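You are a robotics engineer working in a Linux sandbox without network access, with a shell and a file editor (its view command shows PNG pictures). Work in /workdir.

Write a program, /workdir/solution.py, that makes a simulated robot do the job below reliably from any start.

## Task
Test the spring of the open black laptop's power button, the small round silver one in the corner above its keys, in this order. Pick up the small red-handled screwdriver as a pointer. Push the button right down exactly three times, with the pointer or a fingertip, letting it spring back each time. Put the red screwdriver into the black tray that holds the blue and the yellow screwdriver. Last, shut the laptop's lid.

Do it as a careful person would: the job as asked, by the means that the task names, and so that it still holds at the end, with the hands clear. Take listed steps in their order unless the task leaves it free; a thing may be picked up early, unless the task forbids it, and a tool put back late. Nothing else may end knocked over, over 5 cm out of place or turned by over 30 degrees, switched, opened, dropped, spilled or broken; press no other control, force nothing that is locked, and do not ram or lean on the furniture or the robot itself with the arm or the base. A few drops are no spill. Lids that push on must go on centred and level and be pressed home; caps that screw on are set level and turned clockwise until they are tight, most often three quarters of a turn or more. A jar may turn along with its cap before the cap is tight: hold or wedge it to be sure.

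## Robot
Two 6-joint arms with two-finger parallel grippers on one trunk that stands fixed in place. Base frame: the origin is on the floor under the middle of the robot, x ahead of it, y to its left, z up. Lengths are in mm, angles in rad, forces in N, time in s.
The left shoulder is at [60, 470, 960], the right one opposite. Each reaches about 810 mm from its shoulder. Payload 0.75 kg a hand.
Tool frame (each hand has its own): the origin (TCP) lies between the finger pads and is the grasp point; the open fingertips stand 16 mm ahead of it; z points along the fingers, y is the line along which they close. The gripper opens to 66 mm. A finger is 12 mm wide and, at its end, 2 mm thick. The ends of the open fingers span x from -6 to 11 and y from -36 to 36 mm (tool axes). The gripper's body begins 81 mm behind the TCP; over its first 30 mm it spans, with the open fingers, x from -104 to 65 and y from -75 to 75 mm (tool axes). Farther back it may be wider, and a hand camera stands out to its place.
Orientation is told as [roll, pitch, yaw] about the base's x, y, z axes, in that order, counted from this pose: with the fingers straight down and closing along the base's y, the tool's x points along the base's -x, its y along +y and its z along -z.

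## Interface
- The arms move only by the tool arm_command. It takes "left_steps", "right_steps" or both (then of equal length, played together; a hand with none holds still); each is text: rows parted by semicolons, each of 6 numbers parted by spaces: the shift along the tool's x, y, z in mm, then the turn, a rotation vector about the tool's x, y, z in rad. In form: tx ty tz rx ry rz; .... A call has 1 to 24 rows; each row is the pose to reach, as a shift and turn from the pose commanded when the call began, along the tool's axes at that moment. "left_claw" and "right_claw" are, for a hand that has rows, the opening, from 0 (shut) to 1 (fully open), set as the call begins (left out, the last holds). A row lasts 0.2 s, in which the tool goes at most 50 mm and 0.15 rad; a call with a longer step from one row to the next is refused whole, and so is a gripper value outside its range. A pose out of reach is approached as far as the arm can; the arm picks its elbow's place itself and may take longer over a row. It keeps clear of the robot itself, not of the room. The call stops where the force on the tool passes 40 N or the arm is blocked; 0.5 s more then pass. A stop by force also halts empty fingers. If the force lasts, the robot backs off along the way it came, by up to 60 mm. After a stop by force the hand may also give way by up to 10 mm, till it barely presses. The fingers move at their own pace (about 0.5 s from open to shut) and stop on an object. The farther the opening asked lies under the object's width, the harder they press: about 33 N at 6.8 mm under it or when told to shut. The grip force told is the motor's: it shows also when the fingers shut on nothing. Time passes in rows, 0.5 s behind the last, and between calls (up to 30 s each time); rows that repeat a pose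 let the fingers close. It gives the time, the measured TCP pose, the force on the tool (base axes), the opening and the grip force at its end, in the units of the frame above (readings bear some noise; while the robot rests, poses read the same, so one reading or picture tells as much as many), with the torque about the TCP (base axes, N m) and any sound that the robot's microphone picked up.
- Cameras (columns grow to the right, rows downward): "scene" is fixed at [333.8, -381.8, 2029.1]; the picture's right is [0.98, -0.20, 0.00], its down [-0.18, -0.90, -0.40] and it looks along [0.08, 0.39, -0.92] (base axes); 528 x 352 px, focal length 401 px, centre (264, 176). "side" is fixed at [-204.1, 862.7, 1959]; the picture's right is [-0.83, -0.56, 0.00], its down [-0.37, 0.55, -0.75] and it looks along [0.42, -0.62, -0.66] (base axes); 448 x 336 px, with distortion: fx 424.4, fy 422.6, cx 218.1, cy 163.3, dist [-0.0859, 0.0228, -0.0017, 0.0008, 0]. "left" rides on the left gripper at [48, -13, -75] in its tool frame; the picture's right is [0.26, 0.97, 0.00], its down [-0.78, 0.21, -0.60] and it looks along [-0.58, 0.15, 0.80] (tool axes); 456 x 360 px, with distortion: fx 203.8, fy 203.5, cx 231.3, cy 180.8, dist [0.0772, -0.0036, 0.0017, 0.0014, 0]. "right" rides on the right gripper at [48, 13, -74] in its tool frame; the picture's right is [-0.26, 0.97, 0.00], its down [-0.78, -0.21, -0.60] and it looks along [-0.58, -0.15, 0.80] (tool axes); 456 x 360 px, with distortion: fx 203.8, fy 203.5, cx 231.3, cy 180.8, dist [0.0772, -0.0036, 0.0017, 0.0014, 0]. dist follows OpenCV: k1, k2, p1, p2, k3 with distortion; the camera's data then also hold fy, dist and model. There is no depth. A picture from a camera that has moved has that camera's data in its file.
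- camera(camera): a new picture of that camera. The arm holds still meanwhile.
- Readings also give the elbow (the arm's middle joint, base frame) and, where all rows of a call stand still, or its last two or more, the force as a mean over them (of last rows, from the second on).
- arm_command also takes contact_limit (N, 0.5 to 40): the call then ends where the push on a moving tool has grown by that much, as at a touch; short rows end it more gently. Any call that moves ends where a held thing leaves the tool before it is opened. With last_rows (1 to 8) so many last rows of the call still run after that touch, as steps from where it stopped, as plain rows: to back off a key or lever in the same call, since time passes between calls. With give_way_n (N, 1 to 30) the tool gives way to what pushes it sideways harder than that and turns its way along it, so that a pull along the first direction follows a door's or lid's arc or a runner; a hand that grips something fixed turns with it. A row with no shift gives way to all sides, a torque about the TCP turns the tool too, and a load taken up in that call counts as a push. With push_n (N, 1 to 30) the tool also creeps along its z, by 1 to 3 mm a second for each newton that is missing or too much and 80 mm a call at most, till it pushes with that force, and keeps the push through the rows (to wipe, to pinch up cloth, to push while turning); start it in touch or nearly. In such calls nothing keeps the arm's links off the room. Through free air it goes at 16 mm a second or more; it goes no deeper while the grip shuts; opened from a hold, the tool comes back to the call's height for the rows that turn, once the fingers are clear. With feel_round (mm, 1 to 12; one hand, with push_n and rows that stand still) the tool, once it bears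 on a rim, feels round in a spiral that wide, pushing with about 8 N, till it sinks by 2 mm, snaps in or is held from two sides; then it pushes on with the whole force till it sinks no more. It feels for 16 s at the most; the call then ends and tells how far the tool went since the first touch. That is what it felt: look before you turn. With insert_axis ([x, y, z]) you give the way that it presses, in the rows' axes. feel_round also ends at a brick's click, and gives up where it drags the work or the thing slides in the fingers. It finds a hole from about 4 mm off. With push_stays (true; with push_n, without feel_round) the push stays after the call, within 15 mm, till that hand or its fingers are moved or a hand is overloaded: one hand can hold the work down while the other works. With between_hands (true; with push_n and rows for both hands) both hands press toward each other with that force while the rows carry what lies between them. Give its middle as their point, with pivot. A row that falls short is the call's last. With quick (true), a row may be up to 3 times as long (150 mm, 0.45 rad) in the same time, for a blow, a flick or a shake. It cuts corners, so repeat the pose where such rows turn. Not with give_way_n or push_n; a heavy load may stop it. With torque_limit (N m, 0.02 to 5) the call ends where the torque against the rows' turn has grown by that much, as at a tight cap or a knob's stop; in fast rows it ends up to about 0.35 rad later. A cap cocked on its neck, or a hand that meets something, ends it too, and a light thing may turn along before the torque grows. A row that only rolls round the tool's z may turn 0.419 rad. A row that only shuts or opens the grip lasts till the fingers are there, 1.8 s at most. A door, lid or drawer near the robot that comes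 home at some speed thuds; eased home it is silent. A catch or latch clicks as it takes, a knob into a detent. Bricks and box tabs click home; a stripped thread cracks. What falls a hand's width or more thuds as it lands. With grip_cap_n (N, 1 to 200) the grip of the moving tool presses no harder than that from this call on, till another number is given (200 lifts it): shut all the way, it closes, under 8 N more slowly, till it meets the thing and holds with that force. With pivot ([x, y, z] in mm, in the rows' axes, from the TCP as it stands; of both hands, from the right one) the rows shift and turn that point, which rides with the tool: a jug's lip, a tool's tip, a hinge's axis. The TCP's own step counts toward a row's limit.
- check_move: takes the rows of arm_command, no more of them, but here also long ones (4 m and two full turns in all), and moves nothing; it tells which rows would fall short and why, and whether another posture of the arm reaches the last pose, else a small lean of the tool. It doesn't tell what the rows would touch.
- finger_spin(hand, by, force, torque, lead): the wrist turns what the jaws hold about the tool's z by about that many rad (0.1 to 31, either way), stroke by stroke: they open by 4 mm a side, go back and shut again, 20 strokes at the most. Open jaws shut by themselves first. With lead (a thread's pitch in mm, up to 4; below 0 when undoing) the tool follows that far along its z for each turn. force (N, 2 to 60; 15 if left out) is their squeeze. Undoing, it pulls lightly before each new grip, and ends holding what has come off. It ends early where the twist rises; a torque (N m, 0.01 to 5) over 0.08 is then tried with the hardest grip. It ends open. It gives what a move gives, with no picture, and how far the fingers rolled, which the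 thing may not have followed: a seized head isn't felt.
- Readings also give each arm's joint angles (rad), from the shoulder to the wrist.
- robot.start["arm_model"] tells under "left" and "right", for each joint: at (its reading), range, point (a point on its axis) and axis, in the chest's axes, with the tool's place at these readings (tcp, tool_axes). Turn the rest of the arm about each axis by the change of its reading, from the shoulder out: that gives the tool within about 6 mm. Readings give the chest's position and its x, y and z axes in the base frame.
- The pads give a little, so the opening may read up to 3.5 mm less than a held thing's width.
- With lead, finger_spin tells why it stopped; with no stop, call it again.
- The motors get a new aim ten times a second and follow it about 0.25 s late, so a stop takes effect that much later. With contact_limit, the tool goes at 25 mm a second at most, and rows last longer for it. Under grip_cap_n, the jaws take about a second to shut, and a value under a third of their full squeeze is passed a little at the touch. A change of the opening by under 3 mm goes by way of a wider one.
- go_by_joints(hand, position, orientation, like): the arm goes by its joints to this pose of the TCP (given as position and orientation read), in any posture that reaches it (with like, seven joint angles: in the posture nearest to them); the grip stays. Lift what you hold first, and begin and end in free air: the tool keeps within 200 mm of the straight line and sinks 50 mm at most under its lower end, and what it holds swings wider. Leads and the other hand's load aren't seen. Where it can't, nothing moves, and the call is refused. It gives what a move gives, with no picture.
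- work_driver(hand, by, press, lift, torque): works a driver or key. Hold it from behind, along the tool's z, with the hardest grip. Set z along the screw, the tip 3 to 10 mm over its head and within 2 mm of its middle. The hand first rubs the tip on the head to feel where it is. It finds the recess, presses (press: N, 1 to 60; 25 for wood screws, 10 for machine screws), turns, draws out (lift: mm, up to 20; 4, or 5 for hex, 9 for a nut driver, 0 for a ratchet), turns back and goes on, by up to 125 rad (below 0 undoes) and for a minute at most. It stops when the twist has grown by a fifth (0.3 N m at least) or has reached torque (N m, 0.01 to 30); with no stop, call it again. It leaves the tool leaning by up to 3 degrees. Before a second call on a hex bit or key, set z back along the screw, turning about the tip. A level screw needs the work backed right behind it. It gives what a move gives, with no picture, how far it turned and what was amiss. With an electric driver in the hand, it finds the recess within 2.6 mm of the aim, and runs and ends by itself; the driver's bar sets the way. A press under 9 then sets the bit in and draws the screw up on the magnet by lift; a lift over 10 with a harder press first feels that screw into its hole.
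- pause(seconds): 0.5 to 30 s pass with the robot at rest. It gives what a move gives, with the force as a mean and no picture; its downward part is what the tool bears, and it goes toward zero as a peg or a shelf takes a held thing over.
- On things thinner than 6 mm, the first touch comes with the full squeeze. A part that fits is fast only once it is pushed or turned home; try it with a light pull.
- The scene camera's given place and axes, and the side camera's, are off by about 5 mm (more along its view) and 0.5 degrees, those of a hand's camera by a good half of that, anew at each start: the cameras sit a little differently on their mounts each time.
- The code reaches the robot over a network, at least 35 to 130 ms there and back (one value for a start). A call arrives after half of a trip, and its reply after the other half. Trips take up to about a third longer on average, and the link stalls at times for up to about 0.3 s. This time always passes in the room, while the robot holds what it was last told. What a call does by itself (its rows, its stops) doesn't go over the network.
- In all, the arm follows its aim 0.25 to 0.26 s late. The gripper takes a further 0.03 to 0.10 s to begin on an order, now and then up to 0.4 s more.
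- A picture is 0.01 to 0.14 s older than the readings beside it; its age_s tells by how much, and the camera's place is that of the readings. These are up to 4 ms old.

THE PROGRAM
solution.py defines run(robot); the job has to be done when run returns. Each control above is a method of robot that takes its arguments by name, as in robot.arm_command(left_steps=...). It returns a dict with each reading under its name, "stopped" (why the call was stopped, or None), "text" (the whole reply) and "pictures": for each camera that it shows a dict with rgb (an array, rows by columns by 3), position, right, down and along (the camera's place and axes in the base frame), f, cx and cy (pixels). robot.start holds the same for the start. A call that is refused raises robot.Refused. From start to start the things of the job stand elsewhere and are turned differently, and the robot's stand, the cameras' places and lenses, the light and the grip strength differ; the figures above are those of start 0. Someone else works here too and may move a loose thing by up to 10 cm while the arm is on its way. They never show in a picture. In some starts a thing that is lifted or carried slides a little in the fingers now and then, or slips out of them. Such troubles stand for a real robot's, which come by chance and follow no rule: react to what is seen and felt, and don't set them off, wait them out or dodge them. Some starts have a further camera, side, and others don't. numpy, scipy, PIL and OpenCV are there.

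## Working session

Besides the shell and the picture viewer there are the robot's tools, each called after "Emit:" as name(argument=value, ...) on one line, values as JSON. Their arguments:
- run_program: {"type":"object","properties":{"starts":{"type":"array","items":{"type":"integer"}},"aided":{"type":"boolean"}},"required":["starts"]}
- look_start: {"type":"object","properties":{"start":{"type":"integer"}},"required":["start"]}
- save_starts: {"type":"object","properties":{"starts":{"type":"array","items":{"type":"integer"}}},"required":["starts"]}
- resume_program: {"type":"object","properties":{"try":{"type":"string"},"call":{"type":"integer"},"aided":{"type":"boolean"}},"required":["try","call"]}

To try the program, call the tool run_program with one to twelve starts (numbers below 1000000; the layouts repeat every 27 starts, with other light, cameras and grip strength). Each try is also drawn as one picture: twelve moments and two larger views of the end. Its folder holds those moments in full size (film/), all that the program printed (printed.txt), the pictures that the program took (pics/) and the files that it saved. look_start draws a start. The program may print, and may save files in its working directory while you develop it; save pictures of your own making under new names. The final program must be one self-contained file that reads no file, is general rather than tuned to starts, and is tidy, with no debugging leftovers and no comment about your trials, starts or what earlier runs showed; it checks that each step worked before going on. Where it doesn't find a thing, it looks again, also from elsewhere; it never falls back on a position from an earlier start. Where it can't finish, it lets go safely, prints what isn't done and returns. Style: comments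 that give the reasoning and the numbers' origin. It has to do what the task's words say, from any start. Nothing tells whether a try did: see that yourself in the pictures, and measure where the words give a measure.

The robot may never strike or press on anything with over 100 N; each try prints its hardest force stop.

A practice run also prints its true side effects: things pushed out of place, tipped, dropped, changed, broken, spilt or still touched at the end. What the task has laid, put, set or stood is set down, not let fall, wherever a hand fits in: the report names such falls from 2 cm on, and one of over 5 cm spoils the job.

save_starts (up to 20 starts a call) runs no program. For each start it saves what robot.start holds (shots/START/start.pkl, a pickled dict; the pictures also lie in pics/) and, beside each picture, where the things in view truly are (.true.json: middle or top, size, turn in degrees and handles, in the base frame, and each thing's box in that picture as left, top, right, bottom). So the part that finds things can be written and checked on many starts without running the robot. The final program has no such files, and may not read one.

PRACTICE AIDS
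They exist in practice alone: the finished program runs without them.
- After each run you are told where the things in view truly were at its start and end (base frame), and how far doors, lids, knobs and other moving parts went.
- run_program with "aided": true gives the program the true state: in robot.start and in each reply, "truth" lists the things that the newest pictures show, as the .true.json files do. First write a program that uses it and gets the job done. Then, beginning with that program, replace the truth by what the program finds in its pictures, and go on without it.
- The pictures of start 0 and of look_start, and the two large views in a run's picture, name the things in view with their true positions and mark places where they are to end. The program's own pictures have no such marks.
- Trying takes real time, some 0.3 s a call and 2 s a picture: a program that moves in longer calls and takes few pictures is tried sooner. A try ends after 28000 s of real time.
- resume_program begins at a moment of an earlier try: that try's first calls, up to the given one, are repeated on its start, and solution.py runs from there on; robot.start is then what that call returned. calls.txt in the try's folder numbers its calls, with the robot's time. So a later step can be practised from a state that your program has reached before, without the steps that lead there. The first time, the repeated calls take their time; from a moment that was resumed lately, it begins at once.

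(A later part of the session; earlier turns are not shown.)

```bash
cd /workdir; cat src/e_job.py
```

```text
# ----------------------------------------------------------------------------
# The job
# ----------------------------------------------------------------------------
# The grip lies on the black part of the handle: near enough to the cap for a stiff
# pointer, far enough for the hand to clear the deck.
GRIP_STATION = 35.0
# Openings for the 12.6 mm handle: a roomy one, one for tight places, and one that lets it go
# between the other screwdrivers.
WIDE_GAP, NARROW_GAP, RELEASE_GAP = 30.0, 21.0, 18.0
# The hand camera's place in the tool frame, and the middle of its free view: over the open
# fingers, or past the shut ones and the screwdriver.
CAMERA = np.array([48.0, 13.0, -74.0])
OPEN_SIGHT, HOLDING_SIGHT = unit([-0.33, -0.1, 1.0]), unit([-0.3, 0.28, 1.0])
# How far the screwdriver may have shifted in the fingers (mm and degrees, as in refine):
# it mostly just slides and swings a little.
SHIFTS_IN_HAND = ((2, 0.3, 0.3, 0.01, 3, 0.3), (5, 2, 3, 0.01, 4, 2), (15, 2, 3, 0.01, 20, 2))
PRESSES = 3
# How far the left fingers reach past the lid's edge: at 10 mm they may slip off it, and at
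# 70 mm their rail meets it.
OVERLAP = 40.0

# fit: whether the grip will do for the job, or only for fetching the screwdriver.
Grip = namedtuple("Grip", "tool gap fit choice")
# belief: above 1, the thing is taken to be there.
Sighting = namedtuple("Sighting", "frame belief")


class Job:
    def __init__(self, robot):
        self.link = Link(robot)
        self.right, self.left = Arm(self.link, "right"), Arm(self.link, "left")
        self.fixed_cameras = [name for name in ("scene", "side") if name in robot.start["pictures"]]
        # The things' frames as last seen; the screwdriver's is where it last lay.
        self.laptop = self.tray = self.driver = None
        self.lid_angle, self.overlap = LID_OPEN, OVERLAP
        # How far the hand camera sits from its given place, along the tool's axes.
        self.mount_error = np.zeros(3)
        # The screwdriver's frame in the tool frame, and its place across the tray.
        self.held = self.lane = None
        self.stowed = self.shut = False

    @property
    def presses(self):
        """The button clicks once each time it goes right down; nothing else in the job clicks."""
        return self.link.clicks

    # -- getting about --------------------------------------------------------
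    def clearance(self, tool, gap, held=None):
        """The least distance from the hand, and what it holds, to the things round it."""
        points = apply(tool, hand_outline(gap))
        if held is not None:
            points = np.vstack([points, apply(tool @ held, driver_outline())])
        lowest, headroom = points[:, 2].min(), LAMP_Z - points[:, 2].max()
        if self.laptop is None:
            # Till the laptop is found, its lid may stand anywhere.
            return min(headroom, lowest - DECK_Z - LID_LENGTH)
        # The bench may be touched, so it counts as 20 mm farther off than it is.
        return min(headroom, lowest - BENCH_Z + 20,
                   laptop_distance(points, self.laptop, self.lid_angle),
                   np.inf if self.tray is None else tray_distance(points, self.tray))

    def travel(self, arm, goal, gap=None):
        """Go to a tool pose by the shortest of a few routes that keeps 30 mm off things."""
        held = self.held if arm.holding else None
        width = max(arm.gap, gap or 0)

        def stopovers(tool):
            poses = [shifted(tool, up * UP + back * arm.inward(tool))
                     for up, back in ((40, 0), (90, 0), (40, 100), (110, 100), (180, 160))]
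            return [[]] + [[arm.solve(p)] for p in poses if arm.reaches(p)]

        def lacking(route):
            tools = [arm.forward(a + share * (b - a)) for a, b in zip(route, route[1:])
                     for share in np.linspace(0, 1, 4 + int(5 * np.abs(b - a).max()))]
            places = np.array([tool[:3, 3] for tool in tools])
            clear = np.array([self.clearance(tool, width, held) for tool in tools])
            way = np.r_[0, np.cumsum(np.linalg.norm(np.diff(places, axis=0), axis=1))]
            # Near either end no more can be asked than the end itself has.
            wanted = np.minimum(30, np.minimum(clear[0] + way / 5, clear[-1] + (way[-1] - way) / 5))
            # Should the screwdriver slip, it is to land on the bench, not in front of it.
            astray = 0 if held is None else places[[0, -1], 0].min() - places[:, 0].min()
            return (wanted - clear).max() + astray / 20 + way[-1] / 100 + len(route) / 2

        for _ in range(3):
            route = min(([arm.joints] + first + last + [arm.solve(goal)]
                         for first in stopovers(arm.tool) for last in stopovers(goal)), key=lacking)
            note("travel", arm.side, len(route), lacking(route), goal[:3, 3])  #dev
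            if arm.follow([q for a, b in zip(route, route[1:]) for q in arm.sweep(a, b)], gap):
                return
        raise Setback(f"the {arm.side} arm is held up on its way")

    def draw_back(self, arm, distance=60):
        """Take the hand off what it is working on, back along its fingers."""
        arm.lift(8)
        goals = [arm.within_reach(backed(arm.tool, way)) for way in range(distance, 0, -20)]
        arm.move(next((goal for goal in goals if arm.leeway(goal, arm.joints).min() > 0), arm.tool))

    def park(self, arm):
        """Take the hand to a place ahead of its shoulder, well above all that is on the bench."""
        self.travel(arm, pose(arm.shoulder + (250, 0, 150), FINGERS_DOWN))

    # -- seeing ---------------------------------------------------------------
    def picture(self, camera):
        picture = self.link.call("camera", camera=camera)["pictures"][camera]
        if camera in self.fixed_cameras:
            return View(picture)
        return View(picture, on_hand=True, correction=self.right.tool[:3, :3] @ self.mount_error)

    def check_mount(self):
        """Measure the hand camera's place by the open fingers. False if they don't show clearly."""
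        tool, spread = self.right.tool, (5, 4, 6, 0.01, 0.01, 0.01)
        seen, score = refine(self.picture("right"), fingers_model, tool, spread, (8, 4, 2, 1))
        note("mount", score, apply(inverse(seen), tool[:3, 3]))  #dev
        if score > 0.45:
            self.mount_error += apply(inverse(seen), tool[:3, 3])
        return score > 0.45

    def overviews(self):
        """New pictures from the fixed cameras, without the arms."""
        views = [self.picture(camera) for camera in self.fixed_cameras]
        for view, arm in itertools.product(views, (self.left, self.right)):
            view.hide_arm(arm)
        return views

    def look(self):
        """A new picture from the right hand, without the fingers and what they hold."""
        arm, view = self.right, self.picture("right")
        if arm.holding:
            self.see_held(view)
            view.hide_driver(arm.tool @ self.held)
        view.hide_fingers(arm.tool, arm.gap)
        return view

    def see_held(self, view, shifts=SHIFTS_IN_HAND):
        """Measure how the screwdriver lies in the fingers.

        Its distance from the camera shows only faintly, above all in shadow, so a large
        shift is believed only if it fits clearly better than a small one.
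        """
        tool, pivot = self.right.tool, apply(inverse(self.held), (0, 0, 5))
        fits = [refine(view, held_model, tool @ self.held, shift, pivot=pivot) for shift in shifts]
        frame, score = fits[np.argmax([fit[1] - 0.04 * rank for rank, fit in enumerate(fits)])]
        keep("held", held=self.held, tool=tool, gap=self.right.gap, found=frame, score=score)  #dev
        note("   held", score, apply(inverse(tool), frame[:3, 3]), 57.3 * (inverse(tool) @ frame)[1:3, 0], np.round([100 * f[1] for f in fits]))  #dev
        if score < 0.28:
            raise Setback("the red screwdriver does not lie in the fingers as it should")
        self.held = inverse(tool) @ frame

    def look_at(self, point, distances=(330, 390, 460, 560)):
        """A picture of a point from the right hand, from the first distance that has room."""
        arm = self.right
        gap, held = (None, self.held) if arm.holding else (FULL_GAP, None)
        way = HOLDING_SIGHT if arm.holding else OPEN_SIGHT
        bearing = np.arctan2(point[1] - arm.shoulder[1], point[0] - arm.shoulder[0])
        for distance, dip, veer in itertools.product(distances, (75, 60, 45), (0, -25, 25)):
            axes = pointer_axes(bearing + np.radians(veer), np.radians(dip), 0)
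            tool = pose(point - axes @ (CAMERA + distance * way), axes)
            if arm.reaches(tool) and self.clearance(tool, gap or arm.gap, held) > 45:
                note("look_at", point, distance, dip, veer)  #dev
                self.travel(arm, tool, gap)
                break
        return self.look()

    def sight(self, thing, views, earlier=None):
        """A thing's likeliest place in these pictures: near an earlier sighting, or anywhere."""
        # Someone may have moved it by 100 mm since an earlier sighting.
        guess, reach = (earlier.frame, 150) if earlier else (pose(WORK_MIDDLE - thing.middle), 550)
        fits = [search(view, thing, guess, reach) for view in views]
        frame, score = max(fits, key=lambda fit: fit[1])
        frame, belief = standing(frame, thing.height), score / thing.enough
        # Two fits that agree bear each other out, though either falls a little short alone.
        apart = np.linalg.norm((apply(frame, thing.middle) - apply(guess, thing.middle))[:2])
        if earlier and apart < 60 and abs(np.sin(heading(frame) - heading(guess))) < 0.2:
            belief += max(0, min(earlier.belief, 1) - 0.8)
        note("sight", thing.name, score, belief, "hand" if views[0].on_hand else "fixed", frame[:3, 3], 57.3 * heading(frame))  #dev
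        keep("find", thing=thing.name, found=frame, score=score)  #dev
        return Sighting(frame, belief)

    def find(self, thing, last_seen=None):
        """Where a thing is. Failing the fixed cameras, the right hand looks round for it."""
        def closer(hint):
            return self.sight(thing, [self.look_at(apply(hint.frame, thing.middle))], hint)

        def outlooks():
            for point in LOOKOUTS:
                # The fixed cameras are asked each time, for the arm may have been in their way.
                yield self.overviews()
                yield [self.look_at(np.array(point), distances=(460, 380, 560))]

        def sightings():
            if last_seen is not None:
                yield self.sight(thing, self.overviews(), Sighting(last_seen, 1))
                yield closer(Sighting(last_seen, 1))
            for views in outlooks():
                likeliest = self.sight(thing, views)
                yield likeliest
                if likeliest.belief > 0.7:
                    yield closer(likeliest)

        for sighting in sightings():
            if sighting.belief > 1:
                return sighting.frame
        raise Trouble(f"{thing.name} is nowhere to be seen")

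    def locate(self, view, thing, guess, spread, may_have_moved=True):
        """A thing's frame as the right hand sees it close by, or None if it isn't there.

        The hand is turned by some degrees against its reading, so the frame seems turned
        about the hand by as much. Its pose relative to the fingers is right all the same.
        """
        pivot = apply(inverse(guess), self.right.tool[:3, 3])

        def fit(spread, twist, grains):
            spreads = (spread, spread, 5, 3, 3, twist)
            return refine(view, thing.detail, guess, spreads, grains, pivot, thing.pardon)

        frame, score = fit(spread, 3, (4, 2, 1))
        if may_have_moved:
            # A shift along an edge hardly spoils the fit, so a wide one is tried in any case.
            moved = fit(35, 6, (12, 6, 3, 1))
            moved = rivalled(view, thing.detail, moved, thing.repeats, thing.pardon)
            if moved[1] > score + 0.02:
                note("   wide fit", score, moved[1])  #dev
                frame, score = moved
        keep("locate", thing=thing.name, guess=guess, found=frame, score=score, spread=spread, tool=self.right.tool, gap=self.right.gap, held=self.held if self.right.holding else None)  #dev
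        note("   locate", thing.name, score, frame[:3, 3], 57.3 * Rotation.from_matrix(frame[:3, :3]).as_rotvec())  #dev
        return frame if score > thing.plain else None

    def home_in(self, stages, plan, see):
        """Approach by stages, looking anew at each: the hand's errors shrink with the distance.

        stages: (distance, tolerance) in mm. plan(distance) gives a stage's tool pose and
        opening. see(view, distance) updates what the plan rests on, and is False if the
        thing is gone. Returns whether the hand has arrived.
        """
        arm = self.right

        def off(goal):
            # Measured at both ends of the handle; the height matters least.
            ends = [(35, 0, 0), (-40, 0, 0)]
            errors = (apply(goal, ends) - apply(arm.tool, ends)) * (1, 1, 0.4)
            return np.linalg.norm(errors, axis=1).max()

        for distance, tolerance in stages:
            goal, gap = plan(distance)
            for _ in range(6):
                goal = arm.within_reach(goal)
                if off(goal) > 80 or np.abs(arm.solve(goal) - arm.joints).max() > 0.5:
                    self.travel(arm, goal, gap)
                elif (off(goal) > tolerance or goal[2, 3] < arm.tool[2, 3] - 10
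                      or gap and abs(gap - arm.gap) > 2):
                    arm.move(goal, step=10, gap=gap)
                note("homing", distance, state(arm, goal))  #dev
                if not see(self.look(), distance):
                    return False
                goal, gap = plan(distance)
                note("   off", off(arm.within_reach(goal)))  #dev
                if off(arm.within_reach(goal)) <= tolerance:
                    break
                # Close to things, the hand makes no wide move.
                if distance < 80 and off(goal) > 35:
                    return False
            else:
                return False
        return True

    # -- picking up and laying down -------------------------------------------
    def plan_grip(self, present=None):
        """The best grip on the screwdriver where it lies.

        A grip for the job stands nearly upright on the handle. Where that is out of reach
        or has no room, any slanted grip serves to fetch the screwdriver to a better place.
        The screwdriver seems to shift a little with each posture; so that the hand does not
        waver at the edge of its reach, the `present` grip is favoured.
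        """
        arm, plans = self.right, []
        upright = itertools.product([GRIP_STATION], (0, 5, -5, 10), (0, 6, -6, 12, -12),
                                    (0, 12, -12)) if present is None or present.fit else ()
< truncated lines 281-460 >
...y for corrections.
            cost = (2.5 * max(0, 10 - room) + 0.7 * max(0, 13 - room) + 0.25 * lean - 0.15 * dip
                    + np.maximum(0, (0.4, 0.15, 0.3) - leeway) @ (15, 20, 15)
                    + loyalty * np.abs(joints - arm.joints).max())
            plans.append((cost, axes))
            plans[-1] += ((azimuth, dip, roll, room),)  #dev
        if not plans:
            raise Trouble("the button is out of reach")
        note("pointer", min(plans, key=lambda plan: plan[0])[2])  #dev
        return min(plans, key=lambda plan: plan[0])[1]

    def pointer_room(self, tool, laptop):
        """The clearance of all but the screwdriver's cap."""
        hand = apply(tool, hand_outline(self.right.gap))
        shaft = apply(tool @ self.held, driver_outline(25))
        return min(laptop_distance(hand, laptop), tray_distance(hand, self.tray),
                   laptop_distance(shaft, laptop) - 5)

    def press(self, height):
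        """One stroke on the button from `height` mm above it. Whether it clicked.

        The button gives way at about 1 N, and from 3 N on the screwdriver begins to swing in
        the fingers. A stroke that ends near 1 N leaves the button hovering, and it may click
        twice. So the stroke runs on without a halt to 3.5 N, of which friction takes up to 1.5.
        """
        arm, before = self.right, self.presses
        arm.stroke(arm.held_up() - height - 3.5 / arm.stiffness, step=8)
        note("   stroke", arm.tool[:3, 3], arm.held_up() * arm.stiffness, self.link.clicks)  #dev
        for _ in range(2):
            # No click and little push: the button lies lower than it seemed to.
            if self.presses == before and arm.held_up() * arm.stiffness < 2.2:
                arm.stroke(arm.held_up() - 4 / arm.stiffness, step=8)
                note("   stroke", arm.tool[:3, 3], arm.held_up() * arm.stiffness, self.link.clicks)  #dev
        return self.presses > before

    def work_button(self, first_look):
        """Bring the cap over the button and press till the count is full or sight of it is lost."""
        arm, seen = self.right, self.laptop
        axes = self.plan_pointer(seen, first_look)
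        # The cap aims a little short of the button's middle, away from the lid.
        aim = np.array([-0.5, -0.7])

        def plan(distance):
            # Right over the button the hand only shifts, it no longer turns.
            attitude = seen[:3, :3] @ axes if distance else arm.tool[:3, :3]
            # From 10 mm up, the button shows midway between the cap and the picture's edge.
            target = apply(seen, (*aim, BUTTON_TOP + 10))
            return standing_off(pointing(attitude, self.held, target), distance), None

        def see(view, distance):
            nonlocal seen
            laptop = self.locate(view, LAPTOP, seen, 3 + 0.08 * distance)
            if laptop is not None:
                seen, self.laptop = laptop, levelled(laptop)
                note("   cap", cap(arm.tool))  #dev
            return laptop is not None

        def cap(tool):
            return apply(inverse(seen), cap_lowest(tool @ self.held))

        def landing():
            """Where the cap rests on the deck, by its bearing: its distance is less sure."""
            eye, point = apply(inverse(seen) @ arm.tool, CAMERA + self.mount_error), cap(arm.tool)
            return eye + (point - eye) * (eye[2] - BUTTON_TOP / 2) / (eye[2] - point[2])

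        if not self.home_in([(first_look, 30)], plan, see):
            return
        axes = self.plan_pointer(seen, 90, loyalty=3.0)
        # The last tolerance is well within the button's radius of 6 mm.
        stages = [(90, 15), (50, 9), (20, 5), (0, 2.5)]
        for _ in range(PRESSES + 2):
            if self.presses >= PRESSES or not self.home_in(stages, plan, see):
                return
            stages, above = stages[-1:], arm.tool
            height = cap(above)[2] - BUTTON_TOP
            if self.pointer_room(shifted(above, -height * UP), seen) < 2:
                raise Setback("the pointer has no room beside the lid")
            # After a miss, the next stroke allows for how far the cap has strayed on its way down.
            if not self.press(height) and see(self.look(), 0):
                aim = np.clip(cap(above) - landing(), -7, 7)[:2]
                note("missed", landing(), aim)  #dev
            note("pressed", self.link.clicks, cap(arm.tool))  #dev
            # Right off the button, so that it springs back; and briskly, so that it cannot chatter.
            arm.lift(12, step=60)
            note("lifted", self.link.clicks, cap(arm.tool))  #dev

    def test_button(self):
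        """Press till the count is full; each new approach takes its first look from elsewhere."""
        for first_look in (140, 170, 120, 150):
            self.laptop = self.find(LAPTOP, self.laptop)
            self.work_button(first_look)
            self.draw_back(self.right, 100)
            if self.presses >= PRESSES:
                return
        raise Trouble("the button does not click")

    # -- the tray -------------------------------------------------------------
    def inspect_tray(self, nearest=330):
        """A picture of the whole tray from the empty right hand, and the tray's frame in it."""
        for _ in range(3):
            view = self.look_at(apply(self.tray, TRAY.middle), np.add(nearest, (0, 60, 130, 230)))
            tray, score = search(view, TRAY, self.tray)
            note("inspect", score, tray[:3, 3])  #dev
            # Where the tray is known to stand, a poorer fit will do.
            if score > 0.8 * TRAY.enough:
                # The coarse search may take the tray's soft shadow for a wall; a fine fit does not.
                tray = standing(tray, BENCH_Z)
                tray, _ = refine(view, TRAY.detail, tray, (10, 10, 6, 3, 3, 2), (2, 1))
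                keep("inspect", found=tray, score=_)  #dev
                note("   fine", _, tray[:3, 3])  #dev
                self.tray = standing(tray, BENCH_Z)
                return view, tray
            self.tray = self.find(TRAY, self.tray)
        raise Trouble("the hand's camera does not show the tray")

    def see_tray(self, view, distance):
        """Renew the tray's frame from a picture taken on the way in. False if it isn't there."""
        # With the fingers in it, too little of the tray shows for a wide fit.
        tray = self.locate(view, TRAY, self.tray, 4 + 0.08 * distance, may_have_moved=distance > 30)
        if tray is not None:
            self.tray = levelled(tray, (0, 0, TRAY_HEIGHT / 2))
        return tray is not None

    def inside(self, driver, tray):
        """Whether a screwdriver lies between a tray's walls, with neither end up on the rim."""
        ends = apply(inverse(tray) @ driver, driver_outline()[[0, -1]])
        note("inside", ends[0], ends[1])  #dev
        return np.all(np.abs(ends[:, :2]) < TRAY_HALF + 3) and np.all(ends[:, 2] < TRAY_HEIGHT - 4)

    def stow(self):
        """Lay the screwdriver into the tray's free lane. Whether it is then seen to lie there."""
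        arm = self.right

        def plan(height):
            place = self.tray @ pose((0, self.lane, TRAY_FLOOR + DRIVER_RADIUS))
            return shifted(self.plan_laying(place), height * UP), None

        for _ in range(4):
            # At 55 mm the screwdriver is still above the rim; it has 12 mm to spare at each end.
            if self.home_in(((100, 20), (55, 5), (20, 4)), plan, self.see_tray):
                self.lower(plan(0)[0])
                self.see_tray(self.look(), 0)
                if self.inside(arm.tool @ self.held, self.tray):
                    break
            self.draw_back(arm)
            self.tray = self.find(TRAY, self.tray)
        else:
            raise Trouble("the red screwdriver does not go into the tray")
        self.driver = levelled(arm.tool @ self.held, DRIVER.middle)
        in_tray = inverse(self.tray) @ self.driver
        self.let_go(RELEASE_GAP)
        # One doubtful picture is no reason to pick it up again; a nearer one decides.
        for distance in (330, 250):
            view, tray = self.inspect_tray(distance)
            driver, score = refine(view, DRIVER.detail, tray @ in_tray, (8, 12, 2, 0.01, 1, 5),
                                   pivot=DRIVER.middle)
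            note("stowed", score)  #dev
            keep("stowed", found=driver, score=score, tray=tray)  #dev
            if score > DRIVER.plain and self.inside(driver, tray):
                return True
        return False

    # -- the lid --------------------------------------------------------------
    def hook(self, angle):
        """The left hand's pose for pushing the lid at this angle (degrees) by its left edge.

        The laptop is light and may overhang the bench. So the fingers pull near the lid's
        top, where it takes the least force, and end between the hinge and the laptop's
        middle, where pressing cannot tip it.
        """
        radius = np.interp(angle, (10, 55), (80, 185))
        dip = np.radians(np.interp(angle, (10, 80), (50, 25)))
        lid = lid_frame(self.laptop, np.radians(angle))
        tip = apply(lid, (-radius, DECK_Y[1] - self.overlap, LID_BACK + 4))
        return backed(pose(tip, self.laptop[:3, :3] @ pointer_axes(-np.pi / 2, dip, 0)), FINGERTIP)

    def see_keys(self):
        """Whether the fixed cameras show the laptop's keys. If so, its frame is renewed."""
        laptop, belief = self.sight(LAPTOP, self.overviews(), Sighting(self.laptop, 1))
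        if belief <= 1:
            return False
        # These cameras tell its heading better than the hand did, but its place only to 25 mm.
        if np.linalg.norm((laptop - self.laptop)[:2, 3]) < 28:
            laptop[:2, 3] = self.laptop[:2, 3]
        self.laptop, self.lid_angle = laptop, LID_OPEN
        return True

    def shut_lid(self):
        """Push the lid down from behind. Whether it then feels and looks shut."""
        arm = self.left
        for _ in range(3):
            behind = self.hook(104)
            self.travel(arm, shifted(behind, 90 * self.laptop[:3, 1]), gap=0)
            # Someone may have moved the laptop meanwhile.
            if not self.see_keys() or np.linalg.norm((self.hook(104) - behind)[:3, 3]) < 25:
                break
        arm.move(self.hook(104))
        note("behind", state(arm, self.hook(104)))  #dev
        # In free air the hand ends within 3 mm sideways.
        if np.linalg.norm((arm.tool - self.hook(104))[:2, 3]) > 7:
            self.overlap = OVERLAP - 20
            raise Setback("the left hand meets the lid too soon")
        # The last degrees go slowly, to ease the lid home.
        angles = np.r_[np.arange(103, 16, -1.0), np.arange(16, -9, -0.35)]
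        arm.follow([arm.solve(self.hook(angle)) for angle in angles], touching=True)
        # The lid is shut if it bears a firm push (13 mm of lag, about 8 N) at the right height.
        # That height reads up to 12 mm off; on the bench the fingers would end 25 mm too low.
        bears = arm.touch_down(25, firm=13, step=3)
        note("closed", bears, state(arm, self.hook(0)))  #dev
        down = bears and -14 < arm.tool[2, 3] - self.hook(0)[2, 3] < 18
        self.draw_back(arm, 120)
        self.lid_angle = 0 if down else LID_OPEN
        self.park(arm)
        if self.see_keys():
            # The fingers have passed the lid by.
            self.overlap = min(self.overlap + 20, OVERLAP + 20)
            return False
        self.shut = down
        return down

    # -- all of it ------------------------------------------------------------
    def persist(self, arm, step, tries, complaint):
        """Repeat a step till it succeeds, drawing its hand back after any setback."""
        for _ in range(tries):
            try:
                if step():
                    return
            except Setback as setback:
                note("SETBACK", setback, arm.holding, arm.tool[:3, 3])  #dev
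                complaint = str(setback)
                print("Setback:", complaint)
                self.draw_back(arm)
        raise Trouble(complaint)

    def survey(self):
        """Find all three things, and a free lane in the tray while the hand's view is free."""
        measured = self.check_mount()
        self.laptop = self.find(LAPTOP, self.laptop)
        self.tray = self.find(TRAY, self.tray)
        self.driver = self.find(DRIVER, self.driver)
        self.lane = free_lane(*self.inspect_tray())
        if not measured:
            self.check_mount()
        return True

    def use_driver(self):
        """From a fresh grip on the screwdriver, do whatever is left to do with it."""
        if self.right.holding:
            self.put_back()
        self.pick_up()
        if self.presses < PRESSES:
            self.test_button()
        self.stowed = self.stow()
        return self.stowed

    def make_way(self):
        """Find the laptop once more, and take the right hand out of its lid's way."""
        self.park(self.right)
        if not self.see_keys():
            self.laptop = self.find(LAPTOP, self.laptop)
            self.park(self.right)
        return True

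    def run(self):
        self.persist(self.right, self.survey, 3, "the bench cannot be surveyed")
        # The screwdriver may slip several times running, and each slip uses up a try.
        self.persist(self.right, self.use_driver, 12, "the red screwdriver does not stay put")
        self.persist(self.right, self.make_way, 3, "the right hand cannot make way")
        self.persist(self.left, self.shut_lid, 3, "the lid does not shut")

    def withdraw(self, refused):
        """Lay down what is held and take both hands away, as far as that can be done."""
        mishaps = contextlib.suppress(Trouble, refused)
        for arm in (self.right, self.left):
            with mishaps:
                self.draw_back(arm)
            with mishaps:
                if arm.holding:
                    self.put_back()
            with mishaps:
                self.park(arm)

    def report(self):
        undone = [what for what, done in (
            (f"{PRESSES} presses of the button ({self.presses} heard)", self.presses == PRESSES),
            ("the red screwdriver into the tray", self.stowed),
            ("shutting the lid", self.shut)) if not done]
        print("Not done: " + "; ".join(undone) if undone else "All done.")


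def run(robot):
    """Do the job; if it cannot be finished, let go safely and say what is left."""
    robot = Spy(robot)  #dev
    job = Job(robot)
    robot.job = job  #dev
    try:
        job.run()
    except (Trouble, robot.Refused) as trouble:
        print("Stopped:", trouble)
        job.withdraw(robot.Refused)
    except Exception:  #dev
        traceback.print_exc(file=__import__("sys").stdout)  #dev
    job.report()
    pickle.dump(LOG, open("log.pkl", "wb"))  #dev
```

```bash
cd /workdir; sed -n 270,470p src/e_job.py
```

```text
    def plan_grip(self, present=None):
        """The best grip on the screwdriver where it lies.

        A grip for the job stands nearly upright on the handle. Where that is out of reach
        or has no room, any slanted grip serves to fetch the screwdriver to a better place.
        The screwdriver seems to shift a little with each posture; so that the hand does not
        waver at the edge of its reach, the `present` grip is favoured.
        """
        arm, plans = self.right, []
        upright = itertools.product([GRIP_STATION], (0, 5, -5, 10), (0, 6, -6, 12, -12),
                                    (0, 12, -12)) if present is None or present.fit else ()
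        slanted = itertools.product((20, 45, 75), range(-36, 37, 9), range(-27, 28, 9),
                                    (0, 20, -20, 35, -35, 180, 160, -160, 145, -145))
        for fit, choices in ((True, upright), (False, slanted)):
            for choice in choices:
                station, pitch, roll, skew = choice
                tool = self.driver @ grip_frame(station, *np.radians([pitch, roll, skew]))
                if not (arm.reaches(tool) and arm.reaches(backed(tool, 30))):
                    continue
                askew = min(abs(skew), 180 - abs(skew))
                for gap in (WIDE_GAP, NARROW_GAP) if askew < 15 else [WIDE_GAP]:
                    # Raised a little, for what the screwdriver lies on is no obstacle.
                    clear = self.clearance(shifted(tool, 6 * UP), gap)
                    # In degrees of tilt; a lack of room weighs most, as it ends in a knock.
                    cost = (abs(pitch) / (1 if fit else 3) + abs(roll) + askew / 2
                            + 2 * (WIDE_GAP - gap) + 5 * max(0, 6 - clear)
                            + max(0, arm.stretch(tool) - REACH + 10)
                            + 10 * angle_between(tool, arm.tool)
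                            - 10 * (present is not None and choice == present.choice))
                    if clear > 1 or not fit:
                        plans.append((cost, Grip(tool, gap, fit, choice)))
                        plans[-1] += ((station, pitch, roll, skew, gap, clear),)  #dev
            if plans:
                note("   grip", fit, min(plans, key=lambda plan: plan[0])[2])  #dev
                return min(plans, key=lambda plan: plan[0])[1]
        raise Trouble("the red screwdriver is out of reach")

    def grasp(self):
        """Home in on the screwdriver and take hold of it. Whether the grip is for the job."""
        arm, grip, settled = self.right, self.plan_grip(), False

        def plan(distance):
            # From afar the open fingers leave the camera a freer view.
            return backed(grip.tool, distance), FULL_GAP if distance > 60 else grip.gap

        def see(view, distance):
            nonlocal grip, settled
            driver = self.locate(view, DRIVER, self.driver, 4 + 0.1 * distance)
            if driver is None:
                driver, score = search(view, DRIVER, self.driver)
                note("   search", score, driver[:3, 3])  #dev
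                if score < DRIVER.enough:
                    return False
            self.driver = levelled(driver, DRIVER.middle)
            if distance > 60 and tray_distance(apply(driver, driver_outline()), self.tray) < 60:
                self.see_tray(view, distance)
            grip, settled = self.plan_grip(grip if settled else None), True
            return True

        # The narrow opening leaves 4 mm on either side of the handle, hence the last tolerance.
        if not self.home_in(((100, 20), (30, 8), (12, 3)), plan, see):
            self.draw_back(arm)
            return False
        arm.move(backed(grip.tool, 5), step=5)
        # The fingers shut while they bear lightly on the bench, so that they take the handle
        # below its middle.
        arm.touch_down(25)
        note("down", state(arm, grip.tool))  #dev
        arm.ease()
        arm.set_gap(0)
        note("shut", state(arm, grip.tool))  #dev
        # The pads may give by 3.5 mm on the 12.6 mm handle.
        if not 9 < arm.gap < 15:
            self.let_go(grip.gap)
            return False
        # The shutting fingers have squared the screwdriver up between their pads.
        x, _, z = apply(inverse(arm.tool), self.driver[:3, 3])
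        along = unit(self.driver[:3, 0] @ arm.tool[:3, :3] * (1, 0, 1))
        self.held = pose((x, 0, z), np.column_stack([along, Y_AXIS, np.cross(along, Y_AXIS)]))
        arm.holding = True
        return grip.fit

    def let_go(self, gap):
        """Open the fingers where they are and draw them straight up."""
        arm = self.right
        arm.holding = False
        arm.ease()
        arm.set_gap(gap)
        arm.lift(12)
        arm.move(arm.within_reach(shifted(arm.tool, 55 * UP)))

    def fetch(self):
        """Carry the screwdriver low over the bench to where an upright grip has reach and room."""
        arm = self.right
        arm.lift(6)
        start, choices = arm.tool, []
        for way, veer in itertools.product(range(30, 260, 15), np.radians(range(-180, 180, 15))):
            shift = way * turn(z=veer) @ arm.inward(start)
            if not arm.reaches(shifted(start, shift)):
                continue
            on_the_way = min(self.clearance(shifted(start, share * shift), arm.gap, self.held)
                             for share in np.arange(25, way, 15) / way)
            ends = apply(shifted(self.driver, shift), driver_outline())
            room = min(tray_distance(ends, self.tray), laptop_distance(ends, self.laptop))
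            short = arm.stretch(shifted(self.driver, shift) @ grip_frame(GRIP_STATION)) - REACH
            # A short way that doesn't lead toward the bench's edge is the safest.
            cost = (2 * max(0, short + 30) + 3 * max(0, 50 - room) + 10 * max(0, 10 - on_the_way)
                    + way / 5 + max(0, -shift[0]) / 10)
            choices.append((cost, shift))
        if not choices:
            raise Trouble("the red screwdriver cannot be fetched to a better place")
        shift = min(choices, key=lambda choice: choice[0])[1]
        note("fetch", shift, min(choices, key=lambda choice: choice[0])[0])  #dev
        arm.move(shifted(start, shift), step=10)
        arm.touch_down(30)
        self.driver = shifted(self.driver, shift)
        self.let_go(WIDE_GAP)

    def pick_up(self):
        """Get a grip that is fit for the job, and see that the screwdriver comes up with it."""
        arm = self.right
        for _ in range(8):
            self.driver = self.find(DRIVER, self.driver)
            if laptop_distance(apply(self.driver, [DRIVER.middle]), self.laptop) < 0:
                self.driver = shifted(self.driver, (DECK_Z - BENCH_Z) * UP)
            if self.grasp():
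                arm.lift(15)
                self.see_held(self.picture("right"), SHIFTS_IN_HAND[1:])
                return
            if arm.holding:
                self.fetch()
        raise Trouble("the red screwdriver could not be picked up")

    def plan_laying(self, place):
        """The tool pose that lays the screwdriver down along a place's x, its middle on the origin.

        It may point either way, and lies as level and is held as upright as the reach allows.
        """
        arm, half, plans = self.right, DRIVER_LENGTH / 2, []
        for yaw, pitch, roll in itertools.product((0, 180), range(-20, 21, 4), range(-20, 21, 10)):
            a, b, c = np.radians([yaw, pitch, roll])
            lain = pose((0, 0, half * abs(np.sin(b))), turn(z=a) @ turn(y=b) @ turn(x=c))
            tool = place @ lain @ pose((-half, 0, 0)) @ inverse(self.held)
            if arm.reaches(tool) and arm.reaches(shifted(tool, 55 * UP)):
                clear = self.clearance(shifted(tool, 6 * UP), NARROW_GAP)
                # Pitch weighs most: the raised end falls when the fingers open.
                cost = (3 * abs(pitch) + abs(roll) + 3 * max(0, 12 - clear)
                        + 10 * angle_between(tool, arm.tool))
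                plans.append((cost, tool))
                plans[-1] += ((yaw, pitch, roll, clear),)  #dev
        if not plans:
            raise Trouble("the place for the red screwdriver is out of reach")
        note("   laying", min(plans, key=lambda plan: plan[0])[2])  #dev
        return min(plans, key=lambda plan: plan[0])[1]

    def lower(self, tool):
        """From just above this tool pose, lower the screwdriver till it bears."""
        arm = self.right
        arm.move(shifted(tool, 7 * UP), step=5)
        arm.touch_down(30)
        note("down", state(arm, tool))  #dev

    def put_back(self):
        """Lay the screwdriver down where it was picked up."""
        tool = self.plan_laying(self.driver @ pose((DRIVER_LENGTH / 2, 0, 0)))
        self.travel(self.right, shifted(tool, 55 * UP))
        self.lower(tool)
        self.let_go(NARROW_GAP)

    # -- the button -----------------------------------------------------------
    def plan_pointer(self, laptop, distance, loyalty=0.0):
        """Tool axes, in the laptop's frame, for pressing with the screwdriver's cap.

        The button lies 16 mm from the lid, so the hand comes in aslant from the front right,
        from `distance` away. `loyalty` is the weight given to staying near the present posture.
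        """
        arm, plans = self.right, []
        attitudes = itertools.product(range(40, 86, 3), range(25, 41, 3), range(-50, 1, 5))
        for azimuth, dip, roll in attitudes:
            axes = pointer_axes(*np.radians([azimuth, dip, roll]))
            tool = pointing(laptop[:3, :3] @ axes, self.held, apply(laptop, BUTTON_TOP * UP))
            vantage = standing_off(shifted(tool, 10 * UP), distance)
            joints = arm.solve(vantage)
            tools = vantage, shifted(tool, 15 * UP), shifted(tool, -15 * UP)
            if not all(arm.reaches(t, joints) for t in tools):
                continue
            room = self.pointer_room(tool, laptop)
            lean = np.degrees(np.arccos((tool @ self.held)[2, 0]))
            leeway = np.min([arm.leeway(t, joints)[3:] for t in tools], axis=0)
            # Room counts most. An upright pointer leaves the keys in sight, steep fingers
            # show the camera more of the deck, and the wrist needs leeway for corrections.
            cost = (2.5 * max(0, 10 - room) + 0.7 * max(0, 13 - room) + 0.25 * lean - 0.15 * dip
                    + np.maximum(0, (0.4, 0.15, 0.3) - leeway) @ (15, 20, 15)
                    + loyalty * np.abs(joints - arm.joints).max())
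            plans.append((cost, axes))
            plans[-1] += ((azimuth, dip, roll, room),)  #dev
        if not plans:
            raise Trouble("the button is out of reach")
        note("pointer", min(plans, key=lambda plan: plan[0])[2])  #dev
        return min(plans, key=lambda plan: plan[0])[1]
```

```bash
cd /workdir; cat src/a_head.py src/b_arm.py
```

```text
"""Test a laptop's power button with a screwdriver, stow the screwdriver, shut the lid.

Things are found by fitting models of their edges and colours to the pictures. The fixed
cameras give their rough places. The arms' readings are some degrees off, so the right hand
then homes in by its own camera, which sees the thing and the fingers together.

The right hand takes the red screwdriver, presses the button with its cap till three clicks
are heard, and lays it into the tray. The left hand pushes the lid down from behind.

Lengths are in mm, forces in N and angles in rad, unless degrees are named.
"""

import contextlib
import itertools
from collections import namedtuple

import cv2
import numpy as np
from scipy.spatial.transform import Rotation

# ----------------------------------------------------------------------------
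# Sizes of the things, measured in close pictures of them
# ----------------------------------------------------------------------------
BENCH_Z = 880.0
# The underside of the lamp that hangs over the bench's front edge.
LAMP_Z = 1500.0

# Screwdriver frame: origin in the middle of the cap's end face, x toward the tip.
DRIVER_LENGTH = 154.0
DRIVER_RADIUS, CAP_RADIUS, SHAFT_RADIUS = 6.3, 5.9, 1.6
CAP_END, BAND_START, BAND_END, NOSE_END = 12.2, 50.3, 89.0, 97.0

# Tray frame: origin on the bench under its middle, x along its length.
TRAY_HALF = np.array([93.0, 58.0])
TRAY_WALL, TRAY_FLOOR, TRAY_HEIGHT = 4.0, 4.0, 39.0

# Laptop frame: origin on the deck under the button's middle, x toward the lid, y along
# the hinge to the left.
DECK_Z = 905.0
DECK_X, DECK_Y = (-200.0, 24.0), (-31.0, 276.0)
BUTTON_RADIUS, BUTTON_TOP = 6.1, 2.0
KEY_PITCH = 19.05
HINGE = np.array([18.4, 0.0, 5.0])
LID_LENGTH, LID_FRONT, LID_BACK = 220.0, -2.0, 6.0
LID_OPEN = np.radians(85.3)
# In the lid's frame, see lid_frame().
LID_BOX = (-LID_LENGTH, DECK_Y[0], LID_FRONT), (0, DECK_Y[1], LID_BACK)
SCREEN_CORNER = np.array([-14.2, -20.2, LID_FRONT])

X_AXIS, Y_AXIS, UP = np.eye(3)


class Trouble(Exception):
    """A step cannot be finished."""


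class Setback(Trouble):
    """A step has gone wrong in a way that a fresh start may mend."""


# ----------------------------------------------------------------------------
# Poses are 4 x 4 matrices
# ----------------------------------------------------------------------------
def turn(x=0.0, y=0.0, z=0.0):
    """The rotation matrix of a rotation vector."""
    return Rotation.from_rotvec([x, y, z]).as_matrix()


def pose(place=(0.0, 0.0, 0.0), axes=None):
    result = np.eye(4)
    result[:3, 3] = place
    if axes is not None:
        result[:3, :3] = axes
    return result


def apply(frame, points):
    return np.asarray(points, float) @ frame[:3, :3].T + frame[:3, 3]


def shifted(frame, shift):
    return pose(frame[:3, 3] + shift, frame[:3, :3])


def backed(tool, distance):
    """A tool pose drawn back along its fingers."""
    return shifted(tool, -distance * tool[:3, 2])


def heading(frame):
    return np.arctan2(frame[1, 0], frame[0, 0])


def flat(x, y, z, yaw):
    return pose((x, y, z), turn(z=yaw))


def standing(frame, height):
    """A frame made level and set at a known height."""
    return flat(*frame[:2, 3], height, heading(frame))


def levelled(frame, point=(0, 0, 0)):
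    """A frame made level by turning it about one of its own points."""
    return flat(*apply(frame, point), heading(frame)) @ pose(np.negative(point))


def angle_between(a, b):
    return Rotation.from_matrix(a[:3, :3].T @ b[:3, :3]).magnitude()


def wrap(angle):
    return (angle + np.pi) % (2 * np.pi) - np.pi


def unit(vector):
    return np.asarray(vector, float) / np.linalg.norm(vector, axis=-1, keepdims=True)


inverse = np.linalg.inv


# ----------------------------------------------------------------------------
# The arms
# ----------------------------------------------------------------------------
# From the robot's description: the tool's axes at zero orientation, how far the fingertips
# stand ahead of the TCP, and the full opening.
FINGERS_DOWN = np.diag([-1.0, 1.0, -1.0])
FINGERTIP = 16.0
FULL_GAP = 66.0

# Links as robot.start["arm_model"] gives them. Joints: waist, shoulder, elbow, forearm
# roll, wrist pitch, hand roll.
UPPER_ARM = np.array([60.0, 0.0, 300.0])
FOREARM, HAND = 300.0, 199.7
WRIST_TO_TOOL = turn(y=-np.pi / 2) @ FINGERS_DOWN
# Shoulder to wrist is 606 mm at full stretch; near that the force readings blow up.
REACH = 583.0
# The joints' ranges less a margin; the wrist pitch also keeps off its singularity at 0.
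JOINT_LOW = np.array([-2.9, -1.7, 0.1, -2.8, 0.28, -2.98])
JOINT_HIGH = np.array([2.9, 1.17, 3.0, 2.8, 2.1, 2.98])
# Friction: how far a joint's aim must lead it to move it down or up its range (rad),
# measured by stepping each joint to and fro. The shoulder's 0.038 is 2 cm at the tool.
LEAD_FALLING = np.array([-0.003, -0.038, -0.001, 0.001, -0.006, -0.006])
LEAD_RISING = np.array([0.002, 0.000, 0.014, 0.009, 0.004, 0.004])
DEAD_BAND = LEAD_RISING[1] - LEAD_FALLING[1]
# N mm/rad: how the force reading grows with the shoulder's lead.
SHOULDER_STIFFNESS = 110e3


def eased(count):
    """Shares of a way, in `count` steps that set off and end gently."""
    return 0.5 - 0.5 * np.cos(np.linspace(0, np.pi, count + 1)[1:])


class Arm:
    """One arm, steered joint by joint so that each joint's friction is allowed for."""

    def __init__(self, link, side):
        self.link, self.side = link, side
        model = link.reading["arm_model"][side]
        self.shoulder = np.add(link.reading["chest position"], model["point"][1])
        # The left arm counts its three roll joints the other way round.
        mirror = np.sign(model["axis"][0][2])
        self.signs = np.array([mirror, 1, 1, mirror, 1, mirror])
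        self.aim = self.joints
        self.bias = np.zeros(6)
        self.holding = False

    @property
    def tool(self):
        reading = self.link.reading
        axes = Rotation.from_euler("xyz", reading[self.side + "_orientation"]).as_matrix()
        return pose(reading[self.side + "_position"], axes @ FINGERS_DOWN)

    @property
    def joints(self):
        return np.delete(self.link.reading[self.side + "_joint angles"], 2) * self.signs

    @property
    def gap(self):
        return self.link.reading[self.side + "_finger_gap"]

    def forward(self, q):
        """The tool pose at these joint angles."""
        axes = turn(z=q[0]) @ turn(y=q[1])
        elbow = self.shoulder + axes @ UPPER_ARM
        axes = axes @ turn(y=q[2] - np.pi / 2)
        wrist = elbow + FOREARM * axes[:, 0]
        axes = axes @ turn(x=q[3]) @ turn(y=q[4]) @ turn(x=q[5]) @ WRIST_TO_TOOL
        return pose(wrist + HAND * axes[:, 2], axes)

    def stretch(self, tool):
        """The distance from the shoulder to the wrist at a tool pose."""
        return np.linalg.norm(tool[:3, 3] - HAND * tool[:3, 2] - self.shoulder)

    def solve(self, tool, near=None):
        """Joint angles for a tool pose, elbow up; a pose too far off is drawn in."""
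        wrist = tool[:3, 3] - HAND * tool[:3, 2] - self.shoulder
        span = min(np.linalg.norm(wrist), REACH + 12)
        upper = np.linalg.norm(UPPER_ARM)
        rise = np.arctan2(wrist[2], np.hypot(wrist[0], wrist[1]))
        at_shoulder = np.arccos((upper**2 + span**2 - FOREARM**2) / (2 * upper * span))
        at_wrist = np.arccos((FOREARM**2 + span**2 - upper**2) / (2 * FOREARM * span))
        waist, dip = np.arctan2(wrist[1], wrist[0]), at_wrist - rise
        shoulder = np.arctan2(UPPER_ARM[2], UPPER_ARM[0]) - rise - at_shoulder
        rest = (turn(z=waist) @ turn(y=dip)).T @ tool[:3, :3] @ WRIST_TO_TOOL.T
        q = np.array([waist, shoulder, dip + np.pi / 2 - shoulder,
                      np.arctan2(rest[1, 0], -rest[2, 0]),
                      np.arccos(np.clip(rest[0, 0], -1, 1)),
                      np.arctan2(rest[0, 1], rest[0, 2])])
        return q if near is None else near + wrap(q - near)

    def leeway(self, tool, near=None):
        """How far (rad) each joint is from the end of its range at a tool pose."""
        q = self.solve(tool, near)
        return np.minimum(q - JOINT_LOW, JOINT_HIGH - q)

    def reaches(self, tool, near=None):
        return self.stretch(tool) <= REACH and self.leeway(tool, near).min() > 0

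    def within_reach(self, tool):
        """The pose itself, or the nearest one toward the shoulder that the arm reaches."""
        return shifted(tool, 1.2 * max(0, self.stretch(tool) - REACH) * self.inward(tool))

    def inward(self, tool):
        return unit((self.shoulder - tool[:3, 3]) * (1, 1, 0))

    def line(self, goal, step):
        """Joint angles that take the tool straight to a near goal, at about `step` mm a row."""
        start, end = self.joints, self.solve(goal, self.joints)
        origin = self.forward(start)[:3, 3]
        count = max(np.linalg.norm(goal[:3, 3] - origin) / step, np.abs(end - start).max() / 0.08)
        path = []
        for share in eased(int(count) + 2):
            between = start + share * (end - start)
            place = origin + share * (goal[:3, 3] - origin)
            path.append(self.solve(pose(place, self.forward(between)[:3, :3]), between))
        return path

    def sweep(self, start, end, step=25.0):
        """Joint angles that go evenly from start to end: no limit or singularity lies between."""
        distance = np.linalg.norm(self.forward(end)[:3, 3] - self.forward(start)[:3, 3])
        count = max(distance / step, np.abs(end - start).max() / 0.09)
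        return [start + share * (end - start) for share in eased(int(count) + 2)]

    def move(self, goal, step=15.0, gap=None):
        """Go straight to a near tool pose through free air."""
        for _ in range(3):
            if self.follow(self.line(goal, step), gap):
                return
        raise Setback(f"the {self.side} arm is held up on its way")

    def follow(self, path, gap=None, touching=False):
        """Lead the joints along a path. False if the robot stopped on the way."""
        start = previous = self.joints
        lead, aims = self.aim - start, []
        for q in path:
            # The lead changes sides within a few mrad of a reversal; a joint that is to
            # stay put keeps the lead it has.
            lead = np.clip(lead + 10 * (q - previous),
                           LEAD_FALLING + self.bias, LEAD_RISING + self.bias)
            aims.append(q + lead)
            previous = q
        arrived = self.send(aims, gap)
        if arrived and not touching:
            # What is left over after a free move is sag, which the next move makes up for.
            moved = np.abs(path[-1] - start) > 0.004
            self.bias = np.clip(self.bias + 0.4 * moved * (path[-1] - self.joints), -0.03, 0.03)
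        return arrived

    def send(self, aims, gap=None):
        """Give the motors these aims, cut into rows and calls that the robot accepts."""
        # The robot takes 50 mm and 0.15 rad a row and 24 rows a call; these keep a margin.
        rows, previous = [], self.aim
        for q in aims:
            a, b = self.forward(previous), self.forward(q)
            way = np.linalg.norm(b[:3, 3] - a[:3, 3])
            parts = int(max(way / 40, angle_between(a, b) / 0.11)) + 1
            rows += [previous + (q - previous) * k / parts for k in range(1, parts + 1)]
            previous = q
        rows.append(previous)
        for first in range(0, len(rows), 20):
            batch = rows[first:first + 20]
            origin = inverse(self.forward(self.aim))
            steps = [origin @ self.forward(q) for q in batch]
            steps = [np.r_[s[:3, 3], Rotation.from_matrix(s[:3, :3]).as_rotvec()] for s in steps]
            text = "; ".join(" ".join(f"{value:.5f}" for value in step) for step in steps)
            order = {self.side + "_steps": text}
            if gap is not None and first == 0:
                order[self.side + "_claw"] = gap / FULL_GAP
            reply = self.link.call("arm_command", **order)
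            cut_short = bool(reply["stopped"]) or "out of reach" in reply["text"]
            # After a stop the robot takes up the pose that it has got to as its command.
            self.aim = self.joints if cut_short else batch[-1]
            self.check_grip()
            if cut_short:
                return False
        return True

    def check_grip(self):
        # The handle reads 12 mm; on the shaft or on nothing the fingers shut further.
        if self.holding and self.gap < 8:
            self.holding = False
            raise Setback("the red screwdriver has slipped out of the fingers")

    def set_gap(self, gap):
        # A stop by force halts the fingers, but it also takes the push off them.
        for _ in range(3):
            if self.send([self.aim] * 3, gap):
                return

    @property
    def lever(self):
        return np.linalg.norm((self.tool[:3, 3] - self.shoulder)[:2])

    @property
    def stiffness(self):
        """The push (N) for each mm that a stroke's aim lies beyond what the tool touches."""
        return SHOULDER_STIFFNESS / self.lever**2

    def stroke(self, rise, step=3.0):
        """Move the aim up (or down, below 0) by the shoulder alone.

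        The bench is about level with the shoulder, so this stroke is all but vertical, and
        it is soft: 0.2 to 0.5 N a millimetre.
        """
        count = int(abs(rise) / step) + 1
        change = np.array([0, -rise / self.lever, 0, 0, 0, 0])
        return self.send([self.aim + change * k / count for k in range(1, count + 1)])

    def held_up(self):
        """How far (mm) the tool stays above where a free downward stroke would have left it."""
        free = self.joints
        free[1] = self.aim[1] - self.bias[1] - LEAD_RISING[1]
        return self.tool[2, 3] - self.forward(free)[2, 3]

    def touch_down(self, limit, firm=4.5, step=4.0):
        """Lower the tool until it is held up by `firm` mm. False if it meets nothing.

        The joints' lag tells a touch of 1 to 2 N, which the force reading's friction hides.
        """
        floor = self.tool[2, 3] - limit
        while self.held_up() < firm:
            # After a lift the aim first has to cross the shoulder's dead band.
            slack = min(self.held_up() + 4, 0)
            if self.tool[2, 3] < floor or not self.stroke(slack - step, step=2.0):
                return False
            note("   stroke", self.tool[2, 3], self.held_up(), self.link.clicks, self.link.reading[self.side + "_force"])  #dev
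        return True

    def ease(self):
        """Take the push off what the tool touches; the shoulder's friction keeps it there."""
        self.stroke(self.held_up() + self.lever * DEAD_BAND / 2, step=6.0)

    def lift(self, height, step=6.0):
        """Take the tool straight up off what it touches, without the dip of an ordinary move."""
        goal = self.tool[2, 3] + height
        slack = self.held_up() + self.lever * DEAD_BAND
        self.stroke(height + max(slack, 0), step)
        for _ in range(3):
            if self.tool[2, 3] < goal - 4:
                self.stroke(goal - self.tool[2, 3] + 1)


class Link:
    """The robot, its latest readings and the clicks that it has heard."""

    def __init__(self, robot):
        self.robot, self.reading = robot, dict(robot.start)
        self.clicks = 0

    def call(self, control, **order):
        reply = getattr(self.robot, control)(**order)
        self.reading.update(reply)
        for line in reply["text"].splitlines():
            if line.startswith("heard"):
                self.clicks += line.count("click")
        return reply
```

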